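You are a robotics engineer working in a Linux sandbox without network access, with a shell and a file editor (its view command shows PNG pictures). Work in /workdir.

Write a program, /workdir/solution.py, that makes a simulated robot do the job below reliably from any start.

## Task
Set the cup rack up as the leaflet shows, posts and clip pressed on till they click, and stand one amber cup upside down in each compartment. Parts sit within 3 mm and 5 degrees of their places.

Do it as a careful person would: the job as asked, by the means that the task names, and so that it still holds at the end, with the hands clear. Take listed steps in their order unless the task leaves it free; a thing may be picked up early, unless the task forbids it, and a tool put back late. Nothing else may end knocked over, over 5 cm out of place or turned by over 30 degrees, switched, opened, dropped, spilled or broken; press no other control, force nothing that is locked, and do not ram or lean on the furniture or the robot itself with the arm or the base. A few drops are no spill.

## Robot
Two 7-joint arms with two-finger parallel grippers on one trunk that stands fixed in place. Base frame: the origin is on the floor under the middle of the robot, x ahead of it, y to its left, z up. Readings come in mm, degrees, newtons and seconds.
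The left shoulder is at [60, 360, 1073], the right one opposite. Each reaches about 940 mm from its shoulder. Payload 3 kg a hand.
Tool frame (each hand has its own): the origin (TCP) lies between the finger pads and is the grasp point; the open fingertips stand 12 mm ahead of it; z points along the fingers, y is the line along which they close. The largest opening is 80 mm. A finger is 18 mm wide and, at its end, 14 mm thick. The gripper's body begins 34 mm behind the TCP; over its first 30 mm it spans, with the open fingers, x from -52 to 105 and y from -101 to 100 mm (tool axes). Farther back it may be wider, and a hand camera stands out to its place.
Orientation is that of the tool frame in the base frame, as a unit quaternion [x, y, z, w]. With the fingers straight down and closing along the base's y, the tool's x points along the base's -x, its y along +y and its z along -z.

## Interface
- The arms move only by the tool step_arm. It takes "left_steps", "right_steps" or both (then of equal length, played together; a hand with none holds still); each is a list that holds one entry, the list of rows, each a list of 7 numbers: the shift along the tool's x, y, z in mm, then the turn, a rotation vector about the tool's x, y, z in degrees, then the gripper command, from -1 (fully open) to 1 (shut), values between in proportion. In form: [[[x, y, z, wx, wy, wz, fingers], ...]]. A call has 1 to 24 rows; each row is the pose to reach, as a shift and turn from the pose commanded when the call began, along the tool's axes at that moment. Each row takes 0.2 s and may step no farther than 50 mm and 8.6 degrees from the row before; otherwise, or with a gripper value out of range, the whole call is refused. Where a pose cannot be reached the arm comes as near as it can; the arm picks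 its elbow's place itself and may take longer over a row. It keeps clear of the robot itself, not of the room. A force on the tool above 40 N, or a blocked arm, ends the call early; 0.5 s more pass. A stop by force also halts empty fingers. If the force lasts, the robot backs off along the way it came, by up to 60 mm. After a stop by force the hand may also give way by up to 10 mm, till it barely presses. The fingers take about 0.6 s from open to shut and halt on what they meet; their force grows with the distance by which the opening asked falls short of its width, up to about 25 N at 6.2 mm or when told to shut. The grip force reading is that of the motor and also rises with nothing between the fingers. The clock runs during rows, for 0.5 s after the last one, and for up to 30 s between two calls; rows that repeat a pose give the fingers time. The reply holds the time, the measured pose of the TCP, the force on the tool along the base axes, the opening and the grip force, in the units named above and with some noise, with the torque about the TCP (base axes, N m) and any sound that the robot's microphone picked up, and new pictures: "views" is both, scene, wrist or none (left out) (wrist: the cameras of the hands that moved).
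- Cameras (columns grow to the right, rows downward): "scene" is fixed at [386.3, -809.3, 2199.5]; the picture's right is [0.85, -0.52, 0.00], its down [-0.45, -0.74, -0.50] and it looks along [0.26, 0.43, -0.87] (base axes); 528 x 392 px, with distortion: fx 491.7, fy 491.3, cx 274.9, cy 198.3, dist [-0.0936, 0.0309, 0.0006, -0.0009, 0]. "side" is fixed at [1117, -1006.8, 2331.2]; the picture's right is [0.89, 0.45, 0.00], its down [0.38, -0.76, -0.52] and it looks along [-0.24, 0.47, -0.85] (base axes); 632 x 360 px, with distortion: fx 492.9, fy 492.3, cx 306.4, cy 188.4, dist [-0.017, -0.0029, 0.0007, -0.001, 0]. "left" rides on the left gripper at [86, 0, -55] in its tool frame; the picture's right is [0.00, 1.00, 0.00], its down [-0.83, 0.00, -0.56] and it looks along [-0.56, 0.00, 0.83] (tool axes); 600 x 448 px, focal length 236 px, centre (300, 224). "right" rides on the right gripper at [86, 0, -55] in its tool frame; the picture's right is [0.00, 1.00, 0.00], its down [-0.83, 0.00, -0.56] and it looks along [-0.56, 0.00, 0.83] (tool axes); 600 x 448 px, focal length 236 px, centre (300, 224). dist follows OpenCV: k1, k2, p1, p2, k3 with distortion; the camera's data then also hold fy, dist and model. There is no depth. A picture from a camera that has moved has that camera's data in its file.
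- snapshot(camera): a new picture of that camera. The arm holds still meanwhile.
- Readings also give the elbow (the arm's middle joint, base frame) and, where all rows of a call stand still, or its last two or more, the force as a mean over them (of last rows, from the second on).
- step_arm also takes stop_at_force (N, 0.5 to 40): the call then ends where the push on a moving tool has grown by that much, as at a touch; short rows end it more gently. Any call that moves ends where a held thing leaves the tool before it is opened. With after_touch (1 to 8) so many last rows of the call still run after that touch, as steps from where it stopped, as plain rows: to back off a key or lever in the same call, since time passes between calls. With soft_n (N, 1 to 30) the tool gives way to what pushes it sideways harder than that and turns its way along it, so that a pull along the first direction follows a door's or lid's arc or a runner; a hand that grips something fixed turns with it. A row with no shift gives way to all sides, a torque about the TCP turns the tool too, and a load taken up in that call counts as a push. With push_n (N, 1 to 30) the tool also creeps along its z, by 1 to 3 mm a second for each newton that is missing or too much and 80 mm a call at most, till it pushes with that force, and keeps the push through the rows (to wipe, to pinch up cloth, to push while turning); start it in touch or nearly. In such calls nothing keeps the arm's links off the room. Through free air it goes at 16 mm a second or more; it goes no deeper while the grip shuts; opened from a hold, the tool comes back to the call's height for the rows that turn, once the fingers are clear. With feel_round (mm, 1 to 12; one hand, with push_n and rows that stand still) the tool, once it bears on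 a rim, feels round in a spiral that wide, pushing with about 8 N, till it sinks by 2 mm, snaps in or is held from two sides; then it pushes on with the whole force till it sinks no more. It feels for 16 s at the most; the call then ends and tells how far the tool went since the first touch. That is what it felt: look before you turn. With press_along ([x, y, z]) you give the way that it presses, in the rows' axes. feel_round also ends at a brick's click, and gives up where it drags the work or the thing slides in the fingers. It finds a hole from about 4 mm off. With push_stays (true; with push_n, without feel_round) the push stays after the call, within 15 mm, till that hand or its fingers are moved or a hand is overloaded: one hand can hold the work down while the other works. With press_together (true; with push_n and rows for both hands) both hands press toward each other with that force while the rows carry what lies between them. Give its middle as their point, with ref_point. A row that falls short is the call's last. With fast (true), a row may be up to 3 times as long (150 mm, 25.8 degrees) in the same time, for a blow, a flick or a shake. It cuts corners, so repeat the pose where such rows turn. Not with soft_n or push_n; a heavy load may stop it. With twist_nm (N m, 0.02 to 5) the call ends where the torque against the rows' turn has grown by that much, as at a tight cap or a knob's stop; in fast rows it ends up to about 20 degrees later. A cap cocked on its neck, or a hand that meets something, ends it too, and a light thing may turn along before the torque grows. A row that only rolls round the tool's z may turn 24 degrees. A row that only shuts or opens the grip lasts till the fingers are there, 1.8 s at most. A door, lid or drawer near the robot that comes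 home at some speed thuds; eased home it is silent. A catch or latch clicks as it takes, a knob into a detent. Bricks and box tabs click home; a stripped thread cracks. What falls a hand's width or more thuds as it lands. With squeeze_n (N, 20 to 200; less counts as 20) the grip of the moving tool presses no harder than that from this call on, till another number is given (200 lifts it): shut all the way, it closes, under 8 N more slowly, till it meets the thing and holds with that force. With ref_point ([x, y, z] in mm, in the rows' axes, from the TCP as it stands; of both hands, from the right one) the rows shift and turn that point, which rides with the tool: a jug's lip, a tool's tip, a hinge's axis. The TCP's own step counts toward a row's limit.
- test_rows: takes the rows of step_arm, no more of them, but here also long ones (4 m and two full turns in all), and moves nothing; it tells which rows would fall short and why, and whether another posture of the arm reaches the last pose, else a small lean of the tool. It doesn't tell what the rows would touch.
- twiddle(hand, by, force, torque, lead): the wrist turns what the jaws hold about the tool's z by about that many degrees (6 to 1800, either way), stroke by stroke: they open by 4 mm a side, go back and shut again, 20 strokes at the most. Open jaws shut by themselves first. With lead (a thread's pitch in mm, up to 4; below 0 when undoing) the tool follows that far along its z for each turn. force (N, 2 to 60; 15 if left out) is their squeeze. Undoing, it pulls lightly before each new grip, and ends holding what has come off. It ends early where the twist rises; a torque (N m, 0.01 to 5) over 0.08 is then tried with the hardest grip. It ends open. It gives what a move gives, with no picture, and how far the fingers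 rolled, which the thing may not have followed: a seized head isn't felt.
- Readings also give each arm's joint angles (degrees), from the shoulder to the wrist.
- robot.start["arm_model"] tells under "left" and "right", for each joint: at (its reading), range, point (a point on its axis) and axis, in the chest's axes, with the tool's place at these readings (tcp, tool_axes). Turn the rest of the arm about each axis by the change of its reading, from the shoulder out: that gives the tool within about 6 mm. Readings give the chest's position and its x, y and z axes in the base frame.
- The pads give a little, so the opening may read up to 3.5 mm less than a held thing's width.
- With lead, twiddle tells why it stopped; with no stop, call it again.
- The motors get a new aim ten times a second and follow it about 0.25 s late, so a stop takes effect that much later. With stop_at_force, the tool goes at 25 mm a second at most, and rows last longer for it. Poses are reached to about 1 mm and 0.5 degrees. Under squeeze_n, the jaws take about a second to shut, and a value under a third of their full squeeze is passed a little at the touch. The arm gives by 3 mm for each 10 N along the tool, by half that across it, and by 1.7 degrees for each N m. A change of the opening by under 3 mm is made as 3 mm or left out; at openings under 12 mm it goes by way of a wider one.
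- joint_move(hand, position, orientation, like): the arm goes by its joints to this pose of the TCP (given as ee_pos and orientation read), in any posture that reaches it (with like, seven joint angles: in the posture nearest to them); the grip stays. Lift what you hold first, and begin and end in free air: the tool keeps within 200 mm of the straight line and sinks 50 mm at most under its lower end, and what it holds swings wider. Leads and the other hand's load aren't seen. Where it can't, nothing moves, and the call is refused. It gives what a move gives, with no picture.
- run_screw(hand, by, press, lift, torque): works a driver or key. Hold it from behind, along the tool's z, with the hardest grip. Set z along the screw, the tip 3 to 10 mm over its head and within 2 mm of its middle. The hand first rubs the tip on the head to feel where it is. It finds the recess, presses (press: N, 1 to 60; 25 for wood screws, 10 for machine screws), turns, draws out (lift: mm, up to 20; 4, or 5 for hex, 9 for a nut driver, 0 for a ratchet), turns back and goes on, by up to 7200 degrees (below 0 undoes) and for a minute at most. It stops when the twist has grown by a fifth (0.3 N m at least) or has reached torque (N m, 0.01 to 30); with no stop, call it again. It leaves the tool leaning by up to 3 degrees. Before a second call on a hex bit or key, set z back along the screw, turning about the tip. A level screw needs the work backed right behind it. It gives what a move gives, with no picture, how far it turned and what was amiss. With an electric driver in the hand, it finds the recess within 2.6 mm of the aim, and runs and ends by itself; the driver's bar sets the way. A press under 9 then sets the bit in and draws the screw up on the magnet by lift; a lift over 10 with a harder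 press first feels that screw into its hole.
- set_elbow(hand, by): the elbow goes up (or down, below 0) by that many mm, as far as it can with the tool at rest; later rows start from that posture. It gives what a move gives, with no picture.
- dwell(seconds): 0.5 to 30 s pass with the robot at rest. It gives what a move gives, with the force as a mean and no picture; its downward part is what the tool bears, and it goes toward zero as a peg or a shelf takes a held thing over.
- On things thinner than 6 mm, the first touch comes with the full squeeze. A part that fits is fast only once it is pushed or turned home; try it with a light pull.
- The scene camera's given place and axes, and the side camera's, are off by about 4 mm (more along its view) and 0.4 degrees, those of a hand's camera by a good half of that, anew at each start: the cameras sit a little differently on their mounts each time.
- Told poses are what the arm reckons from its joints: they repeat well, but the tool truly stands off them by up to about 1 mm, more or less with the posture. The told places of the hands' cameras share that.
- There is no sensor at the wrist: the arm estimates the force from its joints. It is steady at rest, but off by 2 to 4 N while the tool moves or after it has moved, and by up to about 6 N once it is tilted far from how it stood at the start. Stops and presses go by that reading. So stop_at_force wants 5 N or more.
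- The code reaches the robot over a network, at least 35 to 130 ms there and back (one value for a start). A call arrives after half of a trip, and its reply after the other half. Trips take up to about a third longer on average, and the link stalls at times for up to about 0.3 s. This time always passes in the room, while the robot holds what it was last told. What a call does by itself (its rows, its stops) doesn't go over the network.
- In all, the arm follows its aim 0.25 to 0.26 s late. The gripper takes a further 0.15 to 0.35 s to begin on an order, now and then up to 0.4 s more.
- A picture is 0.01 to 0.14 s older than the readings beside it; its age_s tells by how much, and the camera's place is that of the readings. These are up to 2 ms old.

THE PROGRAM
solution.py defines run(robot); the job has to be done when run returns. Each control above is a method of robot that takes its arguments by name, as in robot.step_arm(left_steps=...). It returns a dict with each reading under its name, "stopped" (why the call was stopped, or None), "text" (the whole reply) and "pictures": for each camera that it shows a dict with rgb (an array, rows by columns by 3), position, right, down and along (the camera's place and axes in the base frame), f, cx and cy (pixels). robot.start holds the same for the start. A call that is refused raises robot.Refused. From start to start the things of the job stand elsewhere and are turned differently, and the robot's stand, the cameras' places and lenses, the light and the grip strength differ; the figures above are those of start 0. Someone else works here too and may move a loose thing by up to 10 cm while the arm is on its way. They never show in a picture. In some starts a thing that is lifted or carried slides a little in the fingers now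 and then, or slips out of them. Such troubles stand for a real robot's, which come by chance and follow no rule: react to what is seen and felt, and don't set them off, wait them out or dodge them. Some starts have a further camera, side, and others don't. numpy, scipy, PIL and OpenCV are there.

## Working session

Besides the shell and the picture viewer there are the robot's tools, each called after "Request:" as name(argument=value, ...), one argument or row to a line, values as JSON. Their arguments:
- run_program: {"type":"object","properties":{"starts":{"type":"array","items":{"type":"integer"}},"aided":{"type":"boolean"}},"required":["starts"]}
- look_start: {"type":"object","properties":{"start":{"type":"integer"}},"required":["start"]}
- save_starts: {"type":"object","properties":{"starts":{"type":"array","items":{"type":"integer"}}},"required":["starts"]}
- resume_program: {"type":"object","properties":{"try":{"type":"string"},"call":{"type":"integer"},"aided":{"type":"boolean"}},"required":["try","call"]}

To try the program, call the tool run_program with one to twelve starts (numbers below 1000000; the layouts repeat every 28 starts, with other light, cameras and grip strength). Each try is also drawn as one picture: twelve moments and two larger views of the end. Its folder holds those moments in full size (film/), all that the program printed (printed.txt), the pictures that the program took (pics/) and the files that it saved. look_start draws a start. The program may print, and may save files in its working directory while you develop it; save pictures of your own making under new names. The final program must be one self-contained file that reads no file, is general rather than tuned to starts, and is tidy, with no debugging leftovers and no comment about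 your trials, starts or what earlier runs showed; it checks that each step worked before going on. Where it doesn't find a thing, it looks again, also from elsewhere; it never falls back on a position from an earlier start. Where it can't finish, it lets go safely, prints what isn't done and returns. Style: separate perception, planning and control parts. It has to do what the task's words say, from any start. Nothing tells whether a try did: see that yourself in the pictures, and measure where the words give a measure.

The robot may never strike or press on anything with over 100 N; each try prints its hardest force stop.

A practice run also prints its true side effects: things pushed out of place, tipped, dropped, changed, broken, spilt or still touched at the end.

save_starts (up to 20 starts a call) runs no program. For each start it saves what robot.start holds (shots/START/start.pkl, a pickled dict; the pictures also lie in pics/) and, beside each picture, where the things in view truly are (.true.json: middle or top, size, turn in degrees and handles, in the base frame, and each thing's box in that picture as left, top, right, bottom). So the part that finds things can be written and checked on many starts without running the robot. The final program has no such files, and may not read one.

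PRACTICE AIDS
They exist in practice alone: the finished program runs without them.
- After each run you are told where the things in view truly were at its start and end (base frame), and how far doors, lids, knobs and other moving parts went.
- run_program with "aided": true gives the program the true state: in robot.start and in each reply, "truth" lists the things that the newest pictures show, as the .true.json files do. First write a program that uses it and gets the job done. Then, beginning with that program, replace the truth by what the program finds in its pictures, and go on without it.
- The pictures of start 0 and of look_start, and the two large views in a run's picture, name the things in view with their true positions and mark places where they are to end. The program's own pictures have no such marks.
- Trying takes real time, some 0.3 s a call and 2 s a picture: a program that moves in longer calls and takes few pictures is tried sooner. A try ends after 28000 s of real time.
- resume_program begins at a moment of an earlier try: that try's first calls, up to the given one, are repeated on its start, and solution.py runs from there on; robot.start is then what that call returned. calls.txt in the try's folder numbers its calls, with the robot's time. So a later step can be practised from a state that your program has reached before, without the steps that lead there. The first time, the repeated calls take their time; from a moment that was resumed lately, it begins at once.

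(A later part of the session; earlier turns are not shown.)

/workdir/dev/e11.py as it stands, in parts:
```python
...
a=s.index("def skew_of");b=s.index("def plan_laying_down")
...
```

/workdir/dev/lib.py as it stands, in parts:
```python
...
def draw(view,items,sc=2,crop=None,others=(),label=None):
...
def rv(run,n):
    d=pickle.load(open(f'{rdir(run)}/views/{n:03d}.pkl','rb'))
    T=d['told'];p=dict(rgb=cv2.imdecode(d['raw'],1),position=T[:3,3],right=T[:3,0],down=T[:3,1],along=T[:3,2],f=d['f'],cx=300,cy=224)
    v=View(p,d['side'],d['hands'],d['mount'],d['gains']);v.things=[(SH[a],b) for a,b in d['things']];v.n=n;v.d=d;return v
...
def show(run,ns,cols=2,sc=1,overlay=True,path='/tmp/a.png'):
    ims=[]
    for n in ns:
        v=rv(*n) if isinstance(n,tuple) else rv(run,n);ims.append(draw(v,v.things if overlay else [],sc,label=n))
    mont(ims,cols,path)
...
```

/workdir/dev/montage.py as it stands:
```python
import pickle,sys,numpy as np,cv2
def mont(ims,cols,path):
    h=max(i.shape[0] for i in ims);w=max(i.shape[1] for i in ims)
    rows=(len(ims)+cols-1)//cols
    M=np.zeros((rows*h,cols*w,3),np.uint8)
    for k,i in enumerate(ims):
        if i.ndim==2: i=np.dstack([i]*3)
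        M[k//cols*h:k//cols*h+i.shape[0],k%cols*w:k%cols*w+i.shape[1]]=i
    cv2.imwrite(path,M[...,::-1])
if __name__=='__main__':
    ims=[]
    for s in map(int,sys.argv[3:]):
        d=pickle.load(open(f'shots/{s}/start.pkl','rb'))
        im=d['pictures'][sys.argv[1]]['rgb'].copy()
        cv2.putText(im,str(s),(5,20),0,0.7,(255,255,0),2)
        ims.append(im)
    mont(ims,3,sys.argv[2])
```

```bash
cd /workdir/dev; cat src/65_handover.py
```

```text
# ======================================================================================
# Planning: picking up a part that has fallen over, and righting it between the hands
# ======================================================================================

MEETING_POINTS = [(x, y, TABLE_HEIGHT + z) for z in (150, 200) for y in (120, 0, -120) for x in (740, 690)]
LAYING_AREA = ((660.0, 790.0), (-600.0, 400.0))
NEAR_DEPTH, FAR_DEPTH = TABLE_EDGE + 45, TABLE_EDGE + 260
WIDE_MARGIN, FAIR_MARGIN, LEAST_MARGIN = 8.5, 6.5, 4.0
# The slack and the skew with which the fingers may come, the plainest first. A divider is too long to be swept round.
APPROACHES = [(15, (0, 0, 0)), (7, (0, 0, 0)), (9, (8, 0, 0)), (9, (-8, 0, 0)), (13, (0, 0, 14)), (13, (0, 0, -14))]
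SWEEPING_APPROACHES = [(21, (0, 0, 28)), (21, (0, 0, -28)), (32, (0, 0, 45)), (32, (0, 0, -45))]


@dataclass
class Handover:
    """The tool poses at which the other hand takes a part over, and its grasp."""
    give: np.ndarray
    take: np.ndarray
    grasp: Grasp


@lru_cache
def all_grasps(shape):
    """The grasps on a part from all sides, but for its spins."""
    middle, found = shape.height / 2, []
    if shape.rounds:
        for z in (20, 33, 46) if shape is POST else (16, 38, 60, 78):
            width = shape.width if shape is POST else 2 * np.interp(z, shape.rounds[0][1::2], shape.rounds[0][::2])
            found += [(shift(z=z) @ pointing(0, lean), width, 0.05 * abs(z - middle)) for lean in range(0, 360, 15)]
    else:
        offsets = (0,) if shape is CLIP else np.linspace(-1, 1, 9) * (shape.skin[:, 1].max() - 14)
        for y, lean in product(offsets, range(-45, 46, 15)):
            cost = 0.04 * abs(y) + 0.1 * abs(lean)
            found += [(shift(0, y, shape.height - 9) @ pointing(-90, lean), shape.width, cost),
                      (shift(0, y, 9) @ pointing(-90, 180 + lean), shape.width, cost)]
            found += [(shift(0, y, middle) @ turn(y=90) @ pointing(yaw, lean), shape.height, cost) for yaw in (90, -90)]
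    if shape is POST:
        found += [(shift(z=middle) @ turn(x=side) @ shift(x), shape.height, 4)
                  for side in (90, -90) for x in (0, 4, -4)]
    if shape is CLIP:
        found += [(shift(z=z) @ pointing(0, lean), 2 * CLIP_HALF, 0) for z in (4, 15, 26) for lean in range(0, 360, 15)]
    depths = (0, 6, 12) if shape in DIVIDERS else (0, 4, 8)
    return [Grasp(tool @ shift(z=-short), width, cost + 0.4 * short) for tool, width, cost in found for short in depths]


@lru_cache(maxsize=64)
def hand_points(gap):
    """Points that fill a hand."""
    grid = lattice(np.arange(-54, 113, 9), np.arange(-99, 100, 9), np.arange(11, -140, -9))
    inside = [(grid @ planes[:, :3].T + planes[:, 3]).max(axis=1) <= 0 for planes in hand_solids(gap)]
    return grid[np.any(inside, axis=0)]


def plan_meeting(world, part, giver, held, grasp):
    """Where two hands, leaning toward each other, can both be at their grasps on a part; or None."""
    tools = {giver: held.tool, OTHER[giver]: grasp.tool}
    left, right = tools["left"][:3, 2], tools["right"][:3, 2]
    y, z = unit(right - left), -unit(right + left)
    frame = pose((held.tool + grasp.tool)[:3, 3] / 2, np.c_[np.cross(y, z), y, z])
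    obstacles = obstacle_points(world.others(part))
    for yaw, point in product((0, 25, -25), MEETING_POINTS):
        place = upright(*point, yaw) @ inverse(frame)
        if (sum(strain_of(side, place @ tool) for side, tool in tools.items()) < 4.5
                and all(spare_reach(side, place @ tool @ shift(z=-150)) > 8 for side, tool in tools.items())
                and apply(place, part.shape.skin)[:, 2].min() > world.level + 30
                and clearance(part.shape.solids, apply(inverse(place), obstacles)) > 20
                and all(free_room(shift(z=-15) @ place @ tool, WIDE_OPEN, obstacles, world.level) > 9
                        for tool in tools.values())):
            return Handover(place @ held.tool, place @ grasp.tool, grasp)
    return None


def handovers(world, part, giver, held, choice, margin):
    """The ways to pass a held part to one of a choice of grasps, with a margin between the hands; the best first."""
    options = [Grasp(spin @ grasp.tool, grasp.width, grasp.cost + 15 * slant) for grasp in choice
               for spin in spins(part.shape) if (slant := abs(held.tool[:, 2] @ spin @ grasp.tool[:, 2])) < 0.55]
    options.sort(key=lambda grasp: grasp.cost)
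    giver_points = apply(held.tool, hand_points(held.opening))
    for grasp in options[::1 + len(options) // 400]:
        solids, back = hand_solids(grasp.opening), inverse(grasp.tool)
        if (clearance(solids, apply(back, part.shape.skin)) > 3
                and clearance(solids, apply(back, giver_points)) > margin
                and (handover := plan_meeting(world, part, giver, held, grasp))):
            yield handover


def can_deliver(world, side, part, grasp, goals):
    return any(plan_delivery(world, side, part, inverse(grasp.tool), goal, 2.0) is not None for goal in goals)


def useful_grasps(world, part, goals):
    """For each hand, the grasps with which it can bring the part to one of the goals."""
    return {side: [grasp for grasp in grasps(part.shape) if can_deliver(world, side, part, grasp, goals)]
            for side in SHOULDERS}


def plan_handover(world, part, giver, held, useful, margin, twice):
    """A handover that gives the other hand a useful grasp, or else the first of two that lead to one; or None."""
    taker = OTHER[giver]
    direct = next(handovers(world, part, giver, held, useful[taker], margin), None)
    if direct or not twice:
        return direct
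    for first in islice(handovers(world, part, giver, held, all_grasps(part.shape), margin), 30):
        if plan_handover(world, part, taker, first.grasp, useful, FAIR_MARGIN, twice=False):
            return first
    return None


def overreach(thing):
    """How much deeper than planned the fingers feel their way, to get well round a thing that lies."""
    return 4.0 if tilt_of(thing.pose) > 45 else 0.0


def pickups(world, part, slack, skew):
    """The ways in which a hand can take a part as it lies, but for those that have failed; the easiest first."""
    obstacles, askew, floor, found = obstacle_points(world.others()), turn(*skew), world.floor_of(part), []
    for grasp in (replace(grasp, slack=slack, skew=skew) for grasp in all_grasps(part.shape)):
        tools = [tool for spin in spins(part.shape) if lean_of(tool := part.pose @ spin @ grasp.tool @ askew) < 50]
        for side in SHOULDERS:
            costs = [grasp.cost + 0.25 * lean_of(tool) + strain_of(side, tool) for tool in tools]
            for cost, tool in sorted(zip(costs, tools), key=lambda pair: pair[0]):
                if (cost < np.inf and all(max(apart(tool, failed)) > 8 for failed in world.failed_takes)
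                        and (room := free_room(tool, grasp.opening, obstacles, floor)) > 0.8):
                    sunk = backed_off(tool, -min(overreach(part), room + 1))
                    held = replace(grasp, tool=inverse(part.pose) @ sunk @ inverse(askew))
                    found.append(Transfer(side, part, held, tool, tool, cost + 0.3 * max(0, 5 - room)))
                    break
    return sorted(found, key=lambda option: option.cost)


def lies_aslant(part):
    return part.shape in DIVIDERS and 12 < abs(tilt_of(part.pose) - 90) < 50


def stood_up(divider, height):
    """The pose in which a divider that lies aslant stands on its lower edge, with its middle at a height."""
    x, y, _ = divider.pose[:3, 1]
    middle = upright(*divider.middle[:2], height, np.degrees(np.arctan2(-x, y)))
    return middle @ turn(y=180 * (tilt_of(divider.pose) > 90)) @ shift(z=-DIVIDER_HEIGHT / 2)


def plan_standing_up(world, divider):
    """How the fingers, their tips down beside its lower edge, take a divider that lies aslant; or None."""
    floor, obstacles = world.floor_of(divider), obstacle_points(world.others())
    width = DIVIDER_HEIGHT * np.sin(np.radians(tilt_of(divider.pose))) + 1
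    yaw = np.degrees(np.arctan2(divider.pose[1, 1], divider.pose[0, 1]))
    offsets = sorted(np.linspace(-1, 1, 13) * (divider.shape.skin[:, 1].max() - 14), key=abs)
    for slack, offset, lean, side in product((14, 8), offsets, (0, 12, 24), SHOULDERS):
        spot = divider.middle + offset * divider.pose[:3, 1]
        tools = [shift(*spot[:2], floor + 1.5 + 0.1 * lean) @ pointing(yaw + spin, lean) @ shift(z=-12)
                 for spin in (0, 180)]
        tool = easiest(side, tools, 0.0, width + slack, obstacles, floor, 0.6)[1]
        if tool is not None and spot[2] < floor + 17:
            return Transfer(side, divider, Grasp(inverse(divider.pose) @ tool, width, slack=slack), tool, tool, 0.0)
    return None


def plan_rescue(world, part, goals):
    """How to pick up a part that lies in any way, if possible so that it can get to one of the goals; or None."""
    useful, makeshifts = useful_grasps(world, part, goals), []
    for approach in APPROACHES + ([] if part.shape in DIVIDERS else SWEEPING_APPROACHES):
        options = pickups(world, part, *approach)
        for margin, twice in ((WIDE_MARGIN, False), (FAIR_MARGIN, False), (FAIR_MARGIN, True)):
            for option in options[:10] if twice else options:
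                if (can_deliver(world, option.side, part, option.grasp, goals)
                        or plan_handover(world, part, option.side, option.grasp, useful, margin, twice)):
                    return option
        makeshifts += options
        if len(makeshifts) > 150:
            break
    return lies_aslant(part) and plan_standing_up(world, part) or next(iter(makeshifts), None)


def plan_fetch(world, seats):
    """Which part to take next for like seats, and how. Parts that lie about or are in the way come first."""
    shape, goals = seats[0].shape, [world.goal(seat) for seat in seats]
    loose = sorted(world.loose(shape), key=lambda part: apart(part.pose, goals[0])[0])
    astray = [part for part in loose if part.carrier is world.rack or tilt_of(part.pose) > 6]
    for part in astray:
        if transfer := plan_transfer(world, [part], goals[0], grasps(shape)) or plan_rescue(world, part, goals):
            return transfer
    standing = [part for part in loose if part not in astray]
    transfers = (plan_transfer(world, standing, goal, grasps(shape)) for goal in goals)
    return next(filter(None, chain(transfers, (plan_rescue(world, part, goals) for part in standing))), None)


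def plan_making_room(world, seats):
    """The rack or the tray, and a free place for it, so that a hand gets at the next part; or None."""
    for carrier, depth in ((world.tray, NEAR_DEPTH + 20), (world.rack, NEAR_DEPTH), (world.rack, FAR_DEPTH)):
        place = shift(depth - carrier.pose[0, 3]) @ world.levelled(carrier)
        obstacles = apply(inverse(place), obstacle_points(world.others(carrier, *world.load(carrier))))
        if clearance(carrier.shape.solids, obstacles) > -2 and plan_fetch(world.imagined(carrier, place), seats):
            return carrier, place
    return None


def plan_laying_down(world, side, part):
    """The tool pose that lays a held part on a free spot near the robot, if possible turned by a right angle."""
    tool, skin = part.carrier.pose, apply(part.pose, part.shape.skin)
    taken = cKDTree(obstacle_points(world.others(part))[:, :2])
    spots = lattice(*[np.arange(low, high, 30) for low, high in LAYING_AREA], [world.level])
    options = []
    for spot, (yaw, cost) in product(spots, ((-90, 0), (90, 6), (0, 12))):
        move = upright(*spot, yaw * OUTWARD[side]) @ shift(*-part.middle[:2], -skin[:, 2].min())
        room = min(taken.query(apply(move, skin)[:, :2])[0].min(), 55)
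        options.append((cost - room + strain_of(side, move @ tool) + 0.05 * np.hypot(*spot[:2]), move @ tool))
    return min(options, key=lambda option: option[0])[1]
```

```bash
cd /workdir/dev; sed -n '169,178p;225,296p' ../runs/028_start8/log.txt | cut -c1-170; cat > t22.py <<'E'
from lib import *
show((28,8),[107,109,112,114,122,123],cols=3)
for n in (107,112,122,123):
    v=rv((28,8),n);print(n,[(t['name'],t['centre'],t['tilt'],t.get('turn')) for t in v.d['truth'] or [] if 'divider' in t['name']])
E
python3 t22.py
```

```text
   rescue left [701.4 113.3 762.5] lean 0.0 w 41.31 14 (0, 0, 0) cpu 0.88
#87 t196 w242 take/go L [702.7 112.3 812.9] g 54.9 F [-0.3 -0.3  1.3] j 7 45 15  
#88 look L fetch/take
    NO tray [718.9 186.1 740.5] -1.4 d [-1.  -0.8 -0.5 -0.1 -0.   0.4] s 0.16 854 c 1.0 0.14
    ok long divider [722.  169.2 751. ] 176.5 d [ 1.1  0.6 -0.6  0.  -0.  -0.2] s 0.5 283 c 1.0 0.65
#89 t200 w248 lower_fingers/feel L [700.8 113.4 760. ] g 54.9 F [-3.6  1.7  5.6] j 8 51 14  
#90 t202 w257 grip/open L [700.8 113.3 760. ] g 3.6 F [-2.1  2.1  5.2] j 8 51 14  
TROUBLE the fingers shut to 4 mm instead of 41 mm
== looking again
#91 t203 w264 back_off/open L [701.4 113.2 760. ] g 15.6 F [-1.2  2.3  5.1] j 8 51 14  
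#113 t255 w319 stand_by/go R [650.4  96.  918. ] g 80.1 F [ 0.8  1.  -1. ] j 7 46 37  
#114 look R review/seek
    ok tray [729.7 186.3 740.9] -1.2 d [-0.2 -0.3 -0.1  0.2 -0.1 -0.1] s 0.43 1269 c 0.98 0.59
    ok tray [729.3 186.7 740.5] -1.1 d [-0.6  0.1 -0.5  0.3  0.1  0. ] s 0.49 1214 c 0.92 0.67
    ok tray [729.8 186.1 740.6] -1.3 d [-0.  -0.5 -0.4  0.1  0.2 -0.2] s 0.49 1206 c 0.92 0.64
    ok tray [730.4 184.5 741.2] -1.6 d [ 0.6 -2.2  0.2  0.  -0.1 -0.5] s 0.41 1337 c 0.92 0.68
   guesses long divider [107, 109, 112, 114] [703.3 163.4 773.2] t10 [702.9 180.5 773.3] t10
    ok long divider [705.7 169.8 750.1] -1.3 d [ 0. -0. -0.  0. -0.  0.] s 0.48 1589 c 0.94 1.0
   FOUND long divider [107, 109, 112, 114] [703.3 169.7 772. ] t6 true ([701.0, 169.0, 770.0], 0)
   plan left cost 1.66 lean 0.03 roll -73.75 -51.02 spare 152.51 33.82 cpu 0.01
#115 t269 w340 clear_way/park R [ 638.9 -430.  1000. ] g 80.1 F [-1.5 -0.6 -1.1] j -35 11 29  
#116 t272 w342 take/go L [695.7 169.4 840.4] g 19.0 F [2.4 0.8 0.4] j 5 36 12  
#117 look L fetch/take
    ok tray [729.1 186.3 740.4] -1.2 d [-0.8 -0.4 -0.6  0.1  0.  -0.1] s 0.46 1243 c 1.0 0.16
    ok long divider [704.9 169.8 749.5] -1.4 d [-0.   0.2 -0.   0.   0.  -0. ] s 0.66 297 c 1.0 0.9
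#118 t276 w345 lower_fingers/feel L [700.8 169.6 789.9] g 19.0 F [-1.4 -1.4  2. ] j 5 42 11  
#119 t278 w348 grip/open L [700.8 169.7 788.6] g 3.1 F [-1.2 -0.2  1.9] j 5 42 11  
#120 t280 w351 fetch/rise L [700.3 170.  814.7] g 3.1 F [-1.6  0.4  0.6] j 5 39 12  
== near long divider
#121 t284 w357 attempt/go L [ 660.8 -121.3  852.3] g 3.1 F [-0.2  0.1  1.1] j 28 57 16  
#122 t286 w360 stand_by/go R [ 557.4 -251.2  936.5] g 80.1 F [-0.4  1.2 -1.1] j -31 1 44  
#123 look L insert/both_views
#124 look R insert/both_views
    ok rack [ 694.2 -120.1  740.8] 0.4 d [-1.4  1.1 -0.2 -0.1 -0.1  0.2] s 0.5 879 c 1.0 0.42
    ok rack [ 695.4 -121.4  741.5] 0.2 d [-0.2 -0.2  0.5  0.   0.  -0. ] s 0.52 827 c 1.0 0.84
    ok long divider [ 660.4 -121.   813. ] 0.2 d [ 0.  -0.9  0.1 -1.1  0.   0.2] s 0.44 425 c 1.0 0.75
#125 t291 w368 insert/feel L [ 658.9 -121.1  830.8] g 3.1 F [-0.1  0.7  2.5] j 29 59 15  12 (left hand): the force on the tool changed by as much as was asked
#126 t293 w369 insert/rise L [ 659.1 -121.4  852. ] g 3.1 F [ 0.9 -0.3  0.7] j 28 57 16  
#127 look L insert/both_views
#128 look R insert/both_views
    ok rack [ 694.1 -120.3  740.6] 0.4 d [-0.1 -0.1 -0.4 -0.1 -0.1  0. ] s 0.51 865 c 1.0 0.41
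    ok rack [ 695.4 -121.4  741.6] 0.2 d [ 1.2 -1.2  0.6  0.   0.  -0.2] s 0.52 826 c 0.99 0.84
    ok long divider [ 658.2 -121.   812.1] 0.2 d [ 0.1 -0.1  0.5  0.  -0.  -0.1] s 0.43 437 c 1.0 0.78
#129 t298 w379 insert/feel L [ 658.3 -120.7  830.7] g 3.1 F [-1.3  1.1  4.5] j 28 59 15  11 (left hand): the force on the tool changed by as much as was asked
#130 t299 w380 insert/rise L [ 658.1 -120.   852.6] g 3.1 F [-1.6  0.7 -0.2] j 28 57 16  
#131 look L insert/both_views
#132 look R insert/both_views
    ok rack [ 694.  -120.4  740.8] 0.3 d [-0.  -0.1 -0.2 -0.1 -0.  -0. ] s 0.5 846 c 1.0 0.41
    ok rack [ 695.4 -121.4  741.6] 0.2 d [ 1.3 -1.2  0.6  0.   0.  -0.2] s 0.52 831 c 1.0 0.86
    ok long divider [ 656.9 -120.   813.1] 0.7 d [-0.3 -0.1 -0.5  0.  -0.   0. ] s 0.44 434 c 1.0 0.78
#133 t304 w389 insert/feel L [ 660.1 -120.9  830.9] g 3.1 F [-1.1  0.   2.6] j 28 59 15  12 (left hand): the force on the tool changed by as much as was asked
#134 t306 w391 insert/rise L [ 659.8 -121.   851.9] g 3.1 F [-1.5  1.4  0.5] j 28 57 16  
#135 look L insert/both_views
#136 look R insert/both_views
    ok rack [ 694.  -120.4  740.7] 0.4 d [-0.  -0.1 -0.4 -0.1 -0.1  0. ] s 0.52 869 c 1.0 0.42
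    ok rack [ 695.4 -121.3  741.6] 0.2 d [ 1.4 -1.   0.6  0.   0.  -0.1] s 0.52 823 c 0.99 0.84
    ok long divider [ 659.2 -121.2  811.8] 0.2 d [-0.1  0.4  0.6  0.   0.  -0.1] s 0.41 434 c 1.0 0.78
#137 t311 w403 insert/feel L [ 657.6 -120.3  830.7] g 3.1 F [-1.1  0.7  3. ] j 28 58 15  11 (left hand): the force on the tool changed by as much as was asked
#138 t312 w405 insert/rise L [ 657.5 -120.3  852.9] g 3.1 F [-0.6 -1.7 -0.6] j 28 56 16  
#139 look L insert/both_views
#140 look R insert/both_views
    ok rack [ 694.3 -120.2  740.8] 0.3 d [ 0.3  0.3 -0.2 -0.1 -0.  -0. ] s 0.51 855 c 1.0 0.41
    ok rack [ 695.4 -121.4  741.6] 0.2 d [ 1.4 -1.   0.6  0.   0.  -0.2] s 0.51 829 c 0.99 0.86
    ok long divider [ 656.9 -120.   813.1] 0.2 d [ 0.5 -0.  -0.3  0.   0.  -0. ] s 0.43 434 c 1.0 0.78
#141 t317 w413 insert/feel L [ 659.6 -119.6  830.8] g 3.1 F [-0.4  1.8  2.6] j 28 59 15  11 (left hand): the force on the tool changed by as much as was asked
#142 t319 w415 insert/rise L [ 658.7 -119.3  852.4] g 3.1 F [-1.3 -0.3 -1.2] j 28 57 16  
#143 look L insert/both_views
#144 look R insert/both_views
    ok rack [ 694.1 -120.   740.6] 0.4 d [-0.2  0.2 -0.4 -0.1 -0.1  0. ] s 0.5 851 c 1.0 0.41
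    ok rack [ 695.4 -121.3  741.6] 0.2 d [ 1.1 -1.1  0.6  0.   0.  -0.2] s 0.52 831 c 0.99 0.86
    ok long divider [ 657.6 -119.   812.4] 0.5 d [ 0.  -0.1  0.3  0.   0.   0. ] s 0.41 437 c 1.0 0.78
#145 t324 w425 insert/feel L [ 658.8 -122.1  836.1] g 3.1 F [-0.4  2.5  1.7] j 29 58 15  11 (left hand): the force on the tool changed by as much as was asked
#146 t325 w427 insert/rise L [ 658.8 -122.6  852.7] g 3.1 F [-1.6  0.2 -1.6] j 28 57 16  
#147 look L insert/both_views
#148 look R insert/both_views
    ok rack [ 694.  -121.1  740.6] 0.5 d [-0.2 -1.1 -0.4 -0.1 -0.1  0.1] s 0.51 869 c 1.0 0.41
    ok rack [ 695.5 -122.3  741.6] 0.3 d [ 1.3 -2.3  0.6  0.   0.  -0.1] s 0.52 822 c 0.97 0.86
    ok long divider [ 657.7 -123.3  813. ] 0.4 d [ 0.2 -0.2 -0.4  0.1 -1.8  0.1] s 0.46 440 c 1.0 0.8
#149 t330 w437 insert/feel L [ 659.1 -121.2  830.5] g 3.1 F [-0.9  1.1  0.3] j 30 60 14  10 (left hand): the force on the tool changed by as much as was asked
#150 t331 w439 insert/rise L [ 658.5 -121.4  852. ] g 3.1 F [-1.   0.3 -0.3] j 29 58 15  
TROUBLE the long divider does not go in
== looking againTraceback (most recent call last):
  File "/workdir/dev/t22.py", line 2, in <module>
    show((28,8),[107,109,112,114,122,123],cols=3)
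    ~~~~^^^^^^^^^^^^^^^^^^^^^^^^^^^^^^^^^^^^^^^^^
  File "/workdir/dev/lib.py", line 92, in show
    v=rv(*n) if isinstance(n,tuple) else rv(run,n);ims.append(draw(v,v.things if overlay else [],sc,label=n))
                                         ~~^^^^^^^
  File "/workdir/dev/lib.py", line 39, in rv
    d=pickle.load(open(f'{rdir(run)}/views/{n:03d}.pkl','rb'))
                  ~~~~^^^^^^^^^^^^^^^^^^^^^^^^^^^^^^^^^^^^^^^
FileNotFoundError: [Errno 2] No such file or directory: '/workdir/runs/028_start8/views/122.pkl'
```

```bash
cd /workdir/dev; cat > t22.py <<'E'
from lib import *
ims=[]
for n in (123,124):
    v=rv((28,8),n);print(n,[(t['name'],t['centre'],t['tilt'],t.get('turn')) for t in v.d['truth'] or [] if 'divider' in t['name']])
    held=[t for t,g in zip(v.things,v.d['tags']) if g[0] in('left','right')]
    ims.append(draw(v,held,2,crop=(held[0][1][:3,3],1200,500),label=n))
cv2.imwrite('/tmp/a.png',np.vstack(ims)[...,::-1])
E
python3 t22.py; sed -n '/^def divider/,/^def /p' src/20_shapes.py; grep -n DIVIDER src/20_shapes.py
```

```text
123 [('long divider', [659.0, -121.0, 768.0], 0, None), ('long divider', [661.0, -122.0, 834.0], 0, None), ('short divider', [788.0, 185.0, 770.0], 0, None), ('short divider', [834.0, 182.0, 770.0], 8, None)]
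124 [('long divider', [659.0, -121.0, 768.0], 0, None), ('long divider', [661.0, -122.0, 834.0], 0, None), ('short divider', [788.0, 185.0, 770.0], 0, None), ('short divider', [834.0, 182.0, 770.0], 8, None)]
def divider_shape(name, colour, half, cell, notches_up):
    top, notch = DIVIDER_HEIGHT, cell / 2
    profile = [(0, top), (notch - 4.8, top), (notch - 2.3, top - 4), (notch - 2.3, top / 2),
               (notch + 2.3, top / 2), (notch + 2.3, top - 4), (notch + 4.8, top), (half - 3, top),
               (half, top - 3), (half, 3), (half - 3, 0), (0, 0)]
    corners = [(2, y, z if notches_up else top - z) for y, z in profile]
    edges = [polyline(corners, 3)] + [line((0, y, z), (2, y, z)) for _, y, z in corners[1:-1]]
    angles = np.radians([0, 45, 90, 135, 180])
    arch = np.c_[np.zeros(5), 5.5 * np.cos(angles), 5.5 + 5.5 * np.sin(angles)]
    window = polyline([*arch, *-arch, arch[0]], 5)
    windows = [moved(window, 2, y, top / 2) for y in (19, cell - 19, cell, cell + 19)]
    windows.append(moved(window[window[:, 1] > 0], 2, 0, top / 2))
    body = lattice([0], np.linspace(4 - half, half - 4, 20), (5, top - 5))
    return Shape(name, colour, [box((-2, 2), (-half, half), (0, top))], mirrored(np.vstack(edges), 0, 1), body,
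                 windows=mirrored(np.vstack(windows), 0, 1), width=4.0, height=top)


def post_shape():
14:DIVIDER_HEIGHT = 44.0
90:    top, notch = DIVIDER_HEIGHT, cell / 2
132:LONG_DIVIDER = divider_shape("long divider", "grey", 128.0, CELL[1], notches_up=True)
133:SHORT_DIVIDER = divider_shape("short divider", "blue", 108.0, CELL[0], notches_up=False)
134:DIVIDERS, PUSH_FITS = (LONG_DIVIDER, SHORT_DIVIDER), (POST, CLIP)
```

View /tmp/a.png

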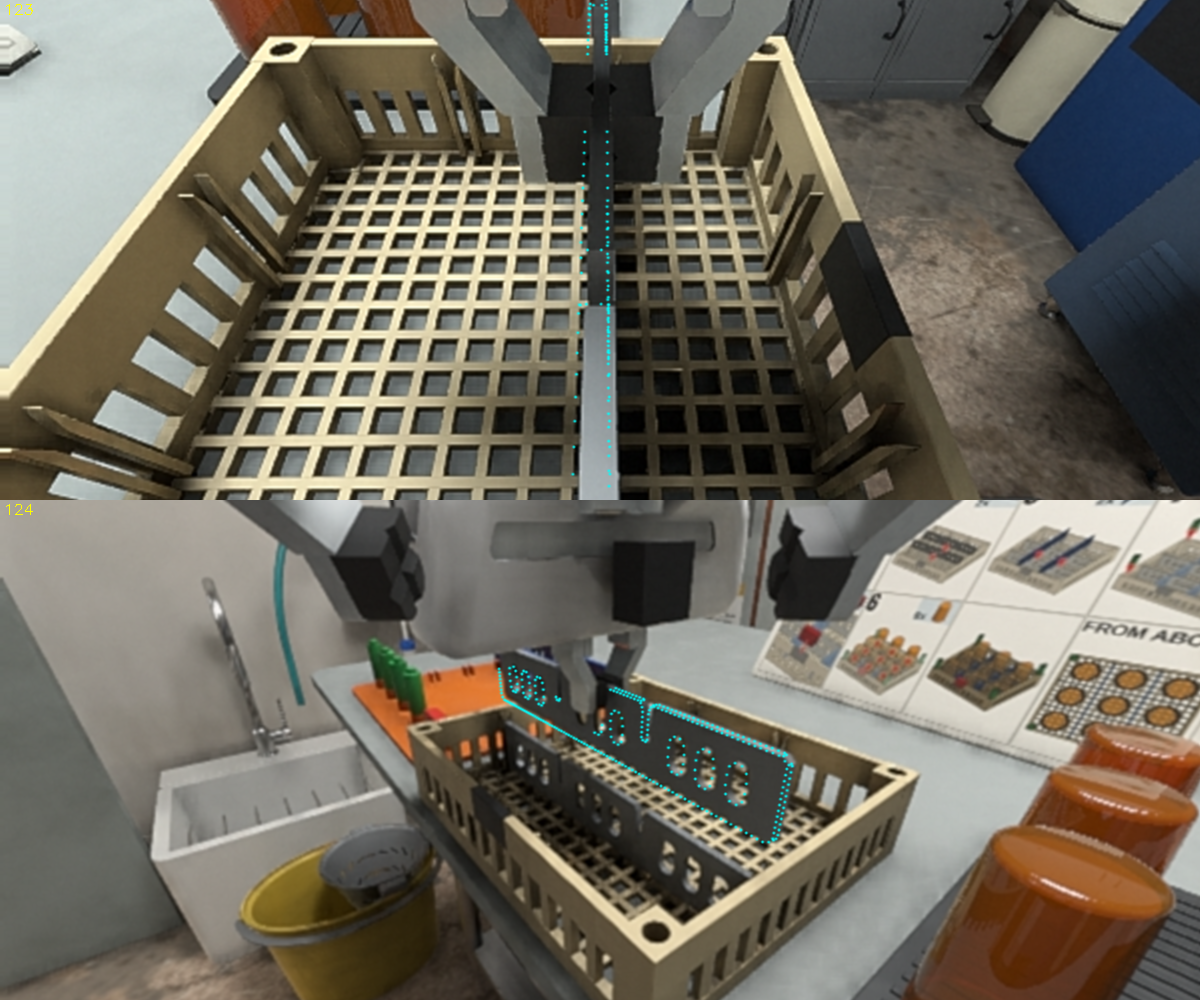

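```bash
cd /workdir/dev; sed -n '35,115p' ../runs/028_start8/log.txt | cut -c1-170; sed -n '157,168p' ../runs/028_start8/log.txt | cut -c1-170
```

```text
== drawing the rack near
#17 t39 w48 take/go R [ 688.7 -130.5  848.9] g 20.8 F [-0.4 -0.9 -0.2] j 2 39 20  
#18 look R draw_near/take
    ok rack [ 802.  -123.7  741.3] 4.4 d [ 0.8 -1.9  0.3  0.1 -0.1 -0.2] s 0.67 573 c 0.93 0.45
#19 t42 w51 lower_fingers/feel R [ 690.9 -133.   799.6] g 20.8 F [-0.3 -1.5 -1. ] j 2 44 18  
#20 t44 w53 grip/open R [ 690.9 -133.1  799.6] g 6.0 F [-0.2 -1.1 -0.6] j 2 44 18  
#21 t47 w58 draw_near/drag R [ 583.1 -122.5  799.1] g 6.0 F [-0.4 -0.1 -0.9] j 4 32 18  
#22 t49 w59 release/open R [ 583.1 -122.5  799.1] g 16.9 F [-0.5 -0.2 -1.2] j 4 32 18  
#23 t50 w60 drag/release R [ 583.5 -123.1  859.3] g 16.9 F [-0.7 -0.7 -1.5] j 1 24 22  
#24 look R draw_near/drag
    ok rack [ 695.2 -121.5  741.7] 0.1 d [ 0.2  0.5  0.7  0.1 -0.1  0.1] s 0.68 588 c 0.96 0.48
   plan left cost -1.13 lean 0.0 roll -77.37 -76.31 spare 97.4 156.36 cpu 0.02
== drawing the tray near
#25 t54 w63 take/go L [743.5 185.8 839.1] g 18.7 F [-0.4 -0.6  0.5] j 2 44 15  
#26 look L draw_near/take
    ok tray [780.  185.2 741.1] -1.7 d [-1.1  0.2  0.1  0.  -0.1  0. ] s 0.52 1411 c 1.0 0.18
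#27 t58 w66 lower_fingers/feel L [741.1 186.3 788.7] g 18.7 F [-0.9  0.   2.7] j 2 49 14  
#28 t60 w69 grip/open L [741.4 186.4 788.6] g 3.1 F [ 0.8 -0.1  2.4] j 2 49 13  
#29 t62 w76 draw_near/drag L [681.7 187.7 788.8] g 3.1 F [2.5 0.5 1.5] j 1 41 14  
#30 t64 w79 release/open L [681.7 187.7 788.7] g 14.3 F [0.5 0.3 1.5] j 1 41 14  
#31 t66 w81 drag/release L [681.  188.4 848.9] g 14.3 F [-1.5  1.1  0.4] j 0 34 16  
#32 look L draw_near/drag
    ok tray [720.  186.7 741.7] -1.9 d [ 0.  -0.2  0.7  0.1 -0.3 -0.1] s 0.27 1642 c 1.0 0.16
   plan right cost 11.93 lean 12.11 roll 52.84 78.83 spare 26.8 111.66 cpu 0.27
#33 t70 w84 clear_way/park L [ 639.9  428.8 1000.5] g 14.3 F [-0.1 -0.7  1.1] j -6 10 0  
#34 t72 w86 take/go R [679.5 147.8 839.1] g 20.0 F [-0.5 -0.2 -0.6] j 24 62 23  
#35 look R fetch/take
    ok tray [720.6 185.1 740.5] -1.8 d [ 0.6 -1.6 -0.5 -0.2  0.3  0.1] s 0.24 1506 c 1.0 0.12
    ok long divider [682.2 185.2 749.1] -2.0 d [-0.5 -1.1  0.5 -0.  -0.  -0.2] s 0.55 261 c 1.0 1.0
#36 t76 w89 lower_fingers/feel R [681.6 145.9 789.3] g 20.0 F [-0.9  0.3  0.2] j 24 68 22  
#37 t77 w92 grip/open R [681.9 145.6 789.4] g 3.6 F [-0.6 -0.5 -0.6] j 24 68 22  
#38 t79 w95 fetch/rise R [681.4 145.8 814.1] g 3.6 F [ 0.9  1.2 -1.4] j 24 65 22  
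== far long divider
#39 t84 w102 attempt/go R [ 731.8 -160.9  854.1] g 3.6 F [-0.8 -0.8 -0.4] j -9 44 27  
#40 t87 w107 stand_by/go L [598.2 -24.  936. ] g 79.6 F [-1.1  2.2  1.3] j 26 21 8  
#41 look R insert/both_views
#42 look L insert/both_views
    ok rack [ 693.8 -120.1  741. ] 0.1 d [-1.4  1.4  0.   0.3 -0.1 -0.1] s 0.26 736 c 0.52 0.7
    ok rack [ 692.8 -117.7  740.8] 0.2 d [-2.4  3.8 -0.2 -0.   0.1  0.1] s 0.3 755 c 0.48 0.72
    ok long divider [ 731.6 -121.6  814. ] 0.1 d [-0.1  0.1  0.6  0.   0.  -0. ] s 0.39 610 c 1.0 0.88
#43 t93 w119 insert/feel R [ 730.8 -160.4  787.3] g 3.6 F [-0.3  1.2  0. ] j -7 51 25  19 (right hand): the force on the tool changed by as much as was asked
#44 t95 w121 release/open R [ 730.8 -160.4  787.3] g 14.6 F [ 0.   1.1 -0.2] j -7 51 25  
#45 t97 w122 let_go/release R [ 730.3 -160.5  846.7] g 14.6 F [-0.6 -0.4 -1.3] j -9 44 27  
#46 look R let_go/both_views
#47 look L let_go/both_views
    ok rack [ 694.3 -120.3  741.7] 0.1 d [ 0.5 -0.2  0.7  0.   0.1  0. ] s 0.37 942 c 0.49 0.66
    ok rack [ 693.2 -118.   740.8] 0.2 d [-0.6  2.1 -0.2 -0.   0.1  0.1] s 0.26 1215 c 0.59 0.92
    ok long divider [ 730.7 -120.1  747.6] -0.0 d [ 0.1  0.1 -0.1 -0.  -0.  -0.1] s 0.45 648 c 1.0 0.97
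    sits far long divider [ 0.1  0.1 -0.1] [-0.  -0.  -0.1]
   plan left cost 0.77 lean 0.07 roll -77.27 -51.15 spare 108.09 35.24 cpu 0.01
#48 t101 w126 clear_way/park R [ 639.8 -430.8  999.2] g 14.6 F [-1.4 -0.1 -1.4] j -15 10 9  
#49 t104 w128 take/go L [731.  185.2 838.7] g 18.5 F [-2.   1.9  1.9] j -5 44 23  
#50 look L fetch/take
    ok tray [720.2 186.5 741.4] -1.8 d [-0.4  1.4  0.4  0.1 -0.3  0. ] s 0.35 1271 c 0.93 0.17
    ok long divider [730.1 186.8 749.7] -1.8 d [-0.   0.7  0.2 -0.   0.  -0. ] s 0.75 221 c 1.0 0.9
#51 t108 w131 lower_fingers/feel L [730.6 186.4 789.5] g 18.5 F [-3.   0.8  0.7] j -3 49 21  
#52 t109 w133 grip/open L [730.5 186.5 789.6] g 3.1 F [-3.1  0.7  0.8] j -3 49 21  
#53 t111 w136 fetch/rise L [730.4 187.1 814.9] g 3.1 F [-1.1  0.  -1.6] j -4 46 22  
DROP planned near long divider 52.54
== near long divider
DROP now
#54 t115 w142 attempt/go L [714.2 117.5 858.7] g 0.0 F [-0.9  0.9  1.1] j 0 43 23  
TROUBLE the load slipped in the left hand
== looking again
#55 t116 w142 back_off/open L [714.1 117.5 858.7] g 0.0 F [-0.9  0.8  1. ] j 0 43 23  
#56 t117 w143 back_off/open L [714.1 117.5 858.7] g 12.0 F [-0.9  0.9  1.1] j 0 43 23  
#57 t119 w144 back_off/rise L [714.4 117.8 905.8] g 12.0 F [ 0.8  0.4 -0.5] j 0 39 25  
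#58 t122 w146 stand_by/go R [ 636.4 -131.3  993. ] g 80.1 F [ 0.5 -0.8 -2.2] j 4 22 19  
#59 look R review_carrier/overviews
#60 t124 w148 stand_by/go R [ 670.9 -174.   993.6] g 80.1 F [-0.4 -0.8 -1.2] j -3 25 25  
#61 look R review_carrier/overviews
    ok rack [ 766.7 -119.   741.3] 0.1 d [-0. -0.  0. -0.  0. -0.] s 0.49 2575 c 0.95 0.92
    ok clip [618.   87.7 748.8] -1.6 d [ 1.   0.1 -0.   0.   0.   0.2] s 0.35 132 c 0.8 1.0
    ok cup [ 857.7 -421.9  749.9] 0.0 d [ 1.9 -1.7 -0.1  0.  -0.   0. ] s 0.43 169 c 0.97 0.84
    ok cup [ 776.4 -421.5  750. ] 0.0 d [ 0.4 -1.1  0.2  0.   0.   0. ] s 0.36 172 c 0.91 0.94
    ok cup [ 857.1 -336.9  749.5] -0.0 d [ 0.9 -1.  -0.3 -0.  -0.  -0. ] s 0.44 199 c 0.94 0.97
    ok cup [ 696.1 -337.1  750. ] 0.0 d [ 0.7 -1.  -0.1 -0.   0.   0. ] s 0.35 282 c 0.72 1.0
    ok cup [ 776.4 -336.7  750.1] -0.0 d [ 0.5 -0.8 -0.2 -0.  -0.  -0. ] s 0.38 308 c 0.9 1.0
    ok cup [ 696.7 -422.3  749.8] -0.0 d [ 1.4 -1.8  0.1  0.  -0.  -0. ] s 0.37 103 c 0.9 0.94
#62 t131 w160 stand_by/go L [667.3 211.6 993.2] g 79.8 F [-2.2 -1.1 -0.7] j 1 23 14  
#63 look L review_carrier/overviews
== drawing the rack near
#79 t178 w224 take/go R [ 653.9 -119.7  849.7] g 21.1 F [-0.7 -0.1 -1.6] j -6 37 30  
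#80 look R draw_near/take
    ok rack [ 766.9 -119.7  741.7] 0.0 d [ 0.2 -0.7  0.7  0.1 -0.1 -0.1] s 0.43 859 c 0.97 0.45
#81 t181 w227 lower_fingers/feel R [ 655.1 -119.9  799.7] g 21.1 F [-2.2  0.3 -0.9] j -3 42 27  
#82 t183 w229 grip/open R [ 655.  -120.   799.5] g 6.0 F [-2.4  0.4 -1. ] j -3 42 27  
#83 t187 w235 draw_near/drag R [ 582.8 -122.2  799.3] g 6.0 F [-1.7  0.5 -1.6] j -5 34 28  
#84 t189 w237 release/open R [ 583.5 -122.1  800.1] g 16.9 F [-0.4  0.  -1.6] j -5 34 28  
#85 t191 w238 drag/release R [ 583.  -122.2  859.9] g 16.9 F [-0.5 -0.4 -0.7] j -9 27 33  
#86 look R draw_near/drag
    ok rack [ 695.4 -121.7  741.7] 0.1 d [ 0.4  0.3  0.7  0.1 -0.1  0.1] s 0.41 880 c 0.96 0.5
   plan none cpu 0.22
```

```bash
cd /workdir/dev; cat src/40_finding.py; sed -n '/^def colour_share/,/^$/p' src/30_vision.py; sed -n '/^def rack_shape/,/^def divider/p' src/20_shapes.py
```

```text
# ======================================================================================
# Perception: finding things
# ======================================================================================

ON_LEVEL = (6, 6, 1.5, 0.15, 0.15, 3)


def white_gains(view, level):
    """Channel gains that turn the bare table top grey."""
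    points = lattice(*[np.arange(*span, 12) for span in WORK_AREA], [level])
    colours = sample(view.raw.astype(np.float32), view.project(points[view.sees(points)]))
    bright, dim = colours.max(axis=1), colours.min(axis=1)
    plain = colours[(dim > 0.75 * bright) & (bright > 90) & (bright < 245)]
    if len(plain) < 30:
        return np.ones(3)
    middle = np.median(plain / plain.mean(axis=1, keepdims=True), axis=0)
    return 1 / middle


def evidence(view, colour, level):
    """Per pixel: above zero where it has the colour, below where it has not, zero where a hand hides the table."""
    rows, columns = np.mgrid[4:view.raw.shape[0]:8, 4:view.raw.shape[1]:8]
    clear = view.sees(view.onto_level(np.c_[columns.ravel(), rows.ravel()], level)).reshape(rows.shape)
    clear = cv2.resize(clear.astype(np.float32), view.raw.shape[1::-1])
    return cv2.GaussianBlur((view.mask(colour) - 0.5) * clear, (0, 0), 1.5)


def rim_scores(maps, shape, poses, border):
    """For level poses (x, y, z, yaw): how much the shape's rim has its colour while a border round it has not."""
    cos, sin = np.cos(np.radians(poses[:, 3:])), np.sin(np.radians(poses[:, 3:]))

    def placed(points):
        x, y, z = points.T
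        return np.stack([cos * x - sin * y, sin * x + cos * y, 0 * cos + z], -1) + poses[:, None, :3]

    rim = shape.body[::2]
    around = rim * [*(1 + border / np.abs(rim[:, :2]).max(axis=0)), 1]
    rings = [placed(points) for points in (rim, around, around * [1, 1, 0])]
    scores = np.zeros(len(poses))
    for view, image in maps:
        on_rim, by_rim, by_foot = (sample(image, view.project(ring)) for ring in rings)
        scores += (on_rim - np.minimum(by_rim, by_foot)).mean(axis=1)
    return scores


def find_level_thing(views, members, level, others=(), last_seen=None):
    """Searches the work area for the rack or the tray, the first of the members. Returns its pose and the fit."""
    shape = members[0][0]
    maps = [(view, evidence(view, shape.colour, level)) for view in views]
    xs, ys = [np.arange(low + 70, high - 70, 14) for low, high in WORK_AREA]
    yaws = np.arange(-42, 43, 6.0) + (0 if last_seen is None else yaw_of(last_seen))
    poses = np.array(list(product(xs, ys, [level], yaws)))
    scores = rim_scores(maps, shape, poses, 24)
    peaks = np.flatnonzero(scores >= maximum_filter(scores.reshape(len(xs), len(ys), -1), 3).ravel())
    fine = np.array(list(product(np.arange(-21, 22, 3), np.arange(-21, 22, 3), [0], np.arange(-6, 6.1, 1.5))))
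    results = [] if last_seen is None else [fit_pose(views, members, last_seen, ON_LEVEL, (9, 9, 0, 0, 0, 3), others)]
    for peak in peaks[np.argsort(-scores[peaks])[:3]]:
        near = poses[peak] + fine
        guess = upright(*near[np.argmax(rim_scores(maps, shape, near, 10))])
        for spans in ((8, 8, 0, 0, 0, 3), (32, 32, 0, 0, 0, 0), (17, 17, 0, 0, 0, 0), (4, 4, 4, 0, 0, 0)):
            guess, fit = fit_pose(views, members, guess, ON_LEVEL, spans, others)
        results.append((guess, fit))
    return max(results, key=lambda result: result[1].support * min(1, result[1].edges / 150))


def calibrate_mount(views, rack):
    """The mounting error of one hand's camera, from its finger pads and the level rack in its views."""
    def seen_rack(view):
        return lambda x: view.tool @ inverse(nudge(x)) @ inverse(view.tool) @ rack @ nudge(x[6:])

    sightings = [pads_sighting(view) for view in views] * 2 + [Sighting(v, RACK, seen_rack(v)) for v in views]
    fit = fit_edges(sightings, (2, 2, 2, 0.4, 0.4, 0.4, 5, 5, 5, 0.001, 0.001, 2))
    return nudge(fit.unknowns), rack @ nudge(fit.unknowns[6:])


def shift_of_mount(views):
    """A first estimate of a camera's mounting error, from the finger pads alone."""
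    fit = fit_edges([pads_sighting(view) for view in views], (5, 5, 5, 0.01, 0.01, 0.01), (9, 6, 9, 0, 0, 0))
    return nudge(fit.unknowns)


def amber_discs(view, z, step=2.0):
    """Points on a level plane where the view shows a ring of edges as wide as a cup's top, with amber inside."""
    xs, ys = [np.arange(*span, step) for span in WORK_AREA]
    pixels = view.project(lattice(xs, ys, [z])).reshape(len(xs), len(ys), 2)
    along_x, along_y = np.gradient(cv2.GaussianBlur(sample(view.rgb, pixels), (0, 0), 0.7), axis=(0, 1))
    xx, yy, xy = [(a * b).sum(axis=2) for a, b in ((along_x, along_x), (along_y, along_y), (along_x, along_y))]
    x, y = np.mgrid[-28:29:step, -28:29:step]
    radius, angle = np.hypot(x, y), np.arctan2(y, x)
    ring = np.exp(-0.5 * ((radius - CUP_TOP_RADIUS) / 1.5) ** 2)
    rings = sum(cv2.filter2D(part / (xx + yy + 12), -1, ring * wave(2 * angle) / ring.sum())
                for part, wave in ((xx - yy, np.cos), (2 * xy, np.sin)))
    scores = rings * cv2.filter2D(sample(view.mask("amber"), pixels), -1, (radius < 18) / np.sum(radius < 18))
    peaks = np.argwhere((scores > 0.27) & (scores >= maximum_filter(scores, 11)))
    return [(xs[i], ys[j]) for i, j in sorted(peaks, key=lambda peak: -scores[tuple(peak)])[:16]]


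def find_standing_cups(views, level, others):
    """The poses of the cups that stand in the views, either way up, and are not among the other (shape, pose)."""
    spread, flip = (4, 4, 5, 0.1, 0.1, 0.1), shift(z=CUP_HEIGHT) @ turn(y=180)
    guesses = [shift(x, y, level + MAT_HEIGHT) for view in views for x, y in amber_discs(view, level + MAT_HEIGHT + 91)]
    fits = [fit_pose(views, alone(CUP), guess, spread, (7, 7, 11, 0, 0, 0), others) for guess in guesses]
    found = []
    for place, _ in sorted(fits, key=lambda result: -result[1].support):
        screens = others + [(CUP, cup) for cup in found]
        if all(np.hypot(*(place - other)[:2, 3]) > 50 for shape, other in screens if shape is CUP):
            mouth_up = fit_pose(views, alone(CUP), place @ flip, spread, (9, 9, 7, 0, 0, 0), screens)
            place, fit = fit_pose(views, alone(CUP), place, spread, None, screens)
            if 0.7 * mouth_up[1].support > max(fit.support, LEAST_SUPPORT):
                place, fit = mouth_up
            if fit.support * np.sqrt(fit.edges) > 3.1 and confirmed(views, CUP, place, fit, screens):
                found.append(place)
    return found


def colour_share(views, shape, place, others=()):
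    """The share of a shape's visible body that has its colour, and the share that is visible."""
    points = apply(place, shape.body)
    values = [sample(view.mask(shape.colour), view.project(points[view.sees(points, others)])) for view in views]
    seen = max(len(v) for v in values) / len(points)
    return (float(np.concatenate(values).mean()) if seen else 0.0), seen

def rack_shape():
    (a, b), top = RACK_HALF, RACK_HEIGHT
    ia, ib = a - RACK_WALL, b - RACK_WALL
    quarter = [
        polyline([(a, 0, top), (a, b, top), (0, b, top)], 3),
        polyline([(ia, 0, top), (ia, b - 20, top), (a - 20, b - 20, top), (a - 20, ib, top), (0, ib, top)], 3,
                 bright=(1, 1, 0)),
        moved(circle(5.6, top, 12, bright_outside=1), *SOCKET),
        line((a, b, 3), (a, b, top), 6),
    ]
    mesh_x, mesh_y = CELL[0] / 5, CELL[1] / 6
    for i, j, side in product(range(1, 8, 2), range(0, 9, 2), (-1, 1)):
        x, y = i * mesh_x, (j + 0.5) * mesh_y
        quarter.append([[x + side * (mesh_x / 2 - 2), y, RACK_FLOOR, 0, 1, 0, side, 0, 0],
                        [x, y + side * (mesh_y / 2 - 2), RACK_FLOOR, 1, 0, 0, 0, side, 0]])
    solids = [box((s * ia, s * a), (-b, b), (0, top)) for s in (-1, 1)]
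    solids += [box((-a, a), (s * ib, s * b), (0, top)) for s in (-1, 1)]
    solids += [box((s * (a - 20), s * a), (t * (b - 20), t * b), (0, top)) for s in (-1, 1) for t in (-1, 1)]
    solids.append(box((-a, a), (-b, b), (0, RACK_FLOOR - 1)))
    rim = mirrored(moved(polyline([(a - 3, 20, top), (a - 3, b - 3, top), (0, b - 3, top)], 14), z=-12), 0, 1)
    return Shape("rack", "tan", solids, mirrored(np.vstack(quarter), 0, 1), rim[:, :3], height=top)


def tray_shape():
    """A plate with forks for the dividers, rings for the posts and a rib for the clip."""
    (a, b), top = TRAY_HALF, TRAY_HEIGHT
    edges = [mirrored(np.vstack([line((a, 0, top), (a, b - 14, top)), line((0, b, top), (a - 14, b, top))]), 0, 1)]
    edges += [moved(circle(8, top + POST_PEG, 8), FRONT_ROW, y) for y in RINGS]
    edges += [moved(line((0, -23, 18), (0, 23, 18), 6), FRONT_ROW + x, RIB, top) for x in (-3, 3)]
    edges += [moved(mirrored(line((5, 88, 14), (5, 104, 14), 5), 0, 1), x, 0, top) for x in FORK_ROWS]
    rim = mirrored(polyline([(a - 6, 0, top), (a - 6, b - 6, top), (0, b - 6, top)], 14), 0, 1)
    return Shape("tray", "orange", [box((-a, a), (-b, b), (0, top))], np.vstack(edges), rim[:, :3], height=top)


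def divider_shape(name, colour, half, cell, notches_up):
```

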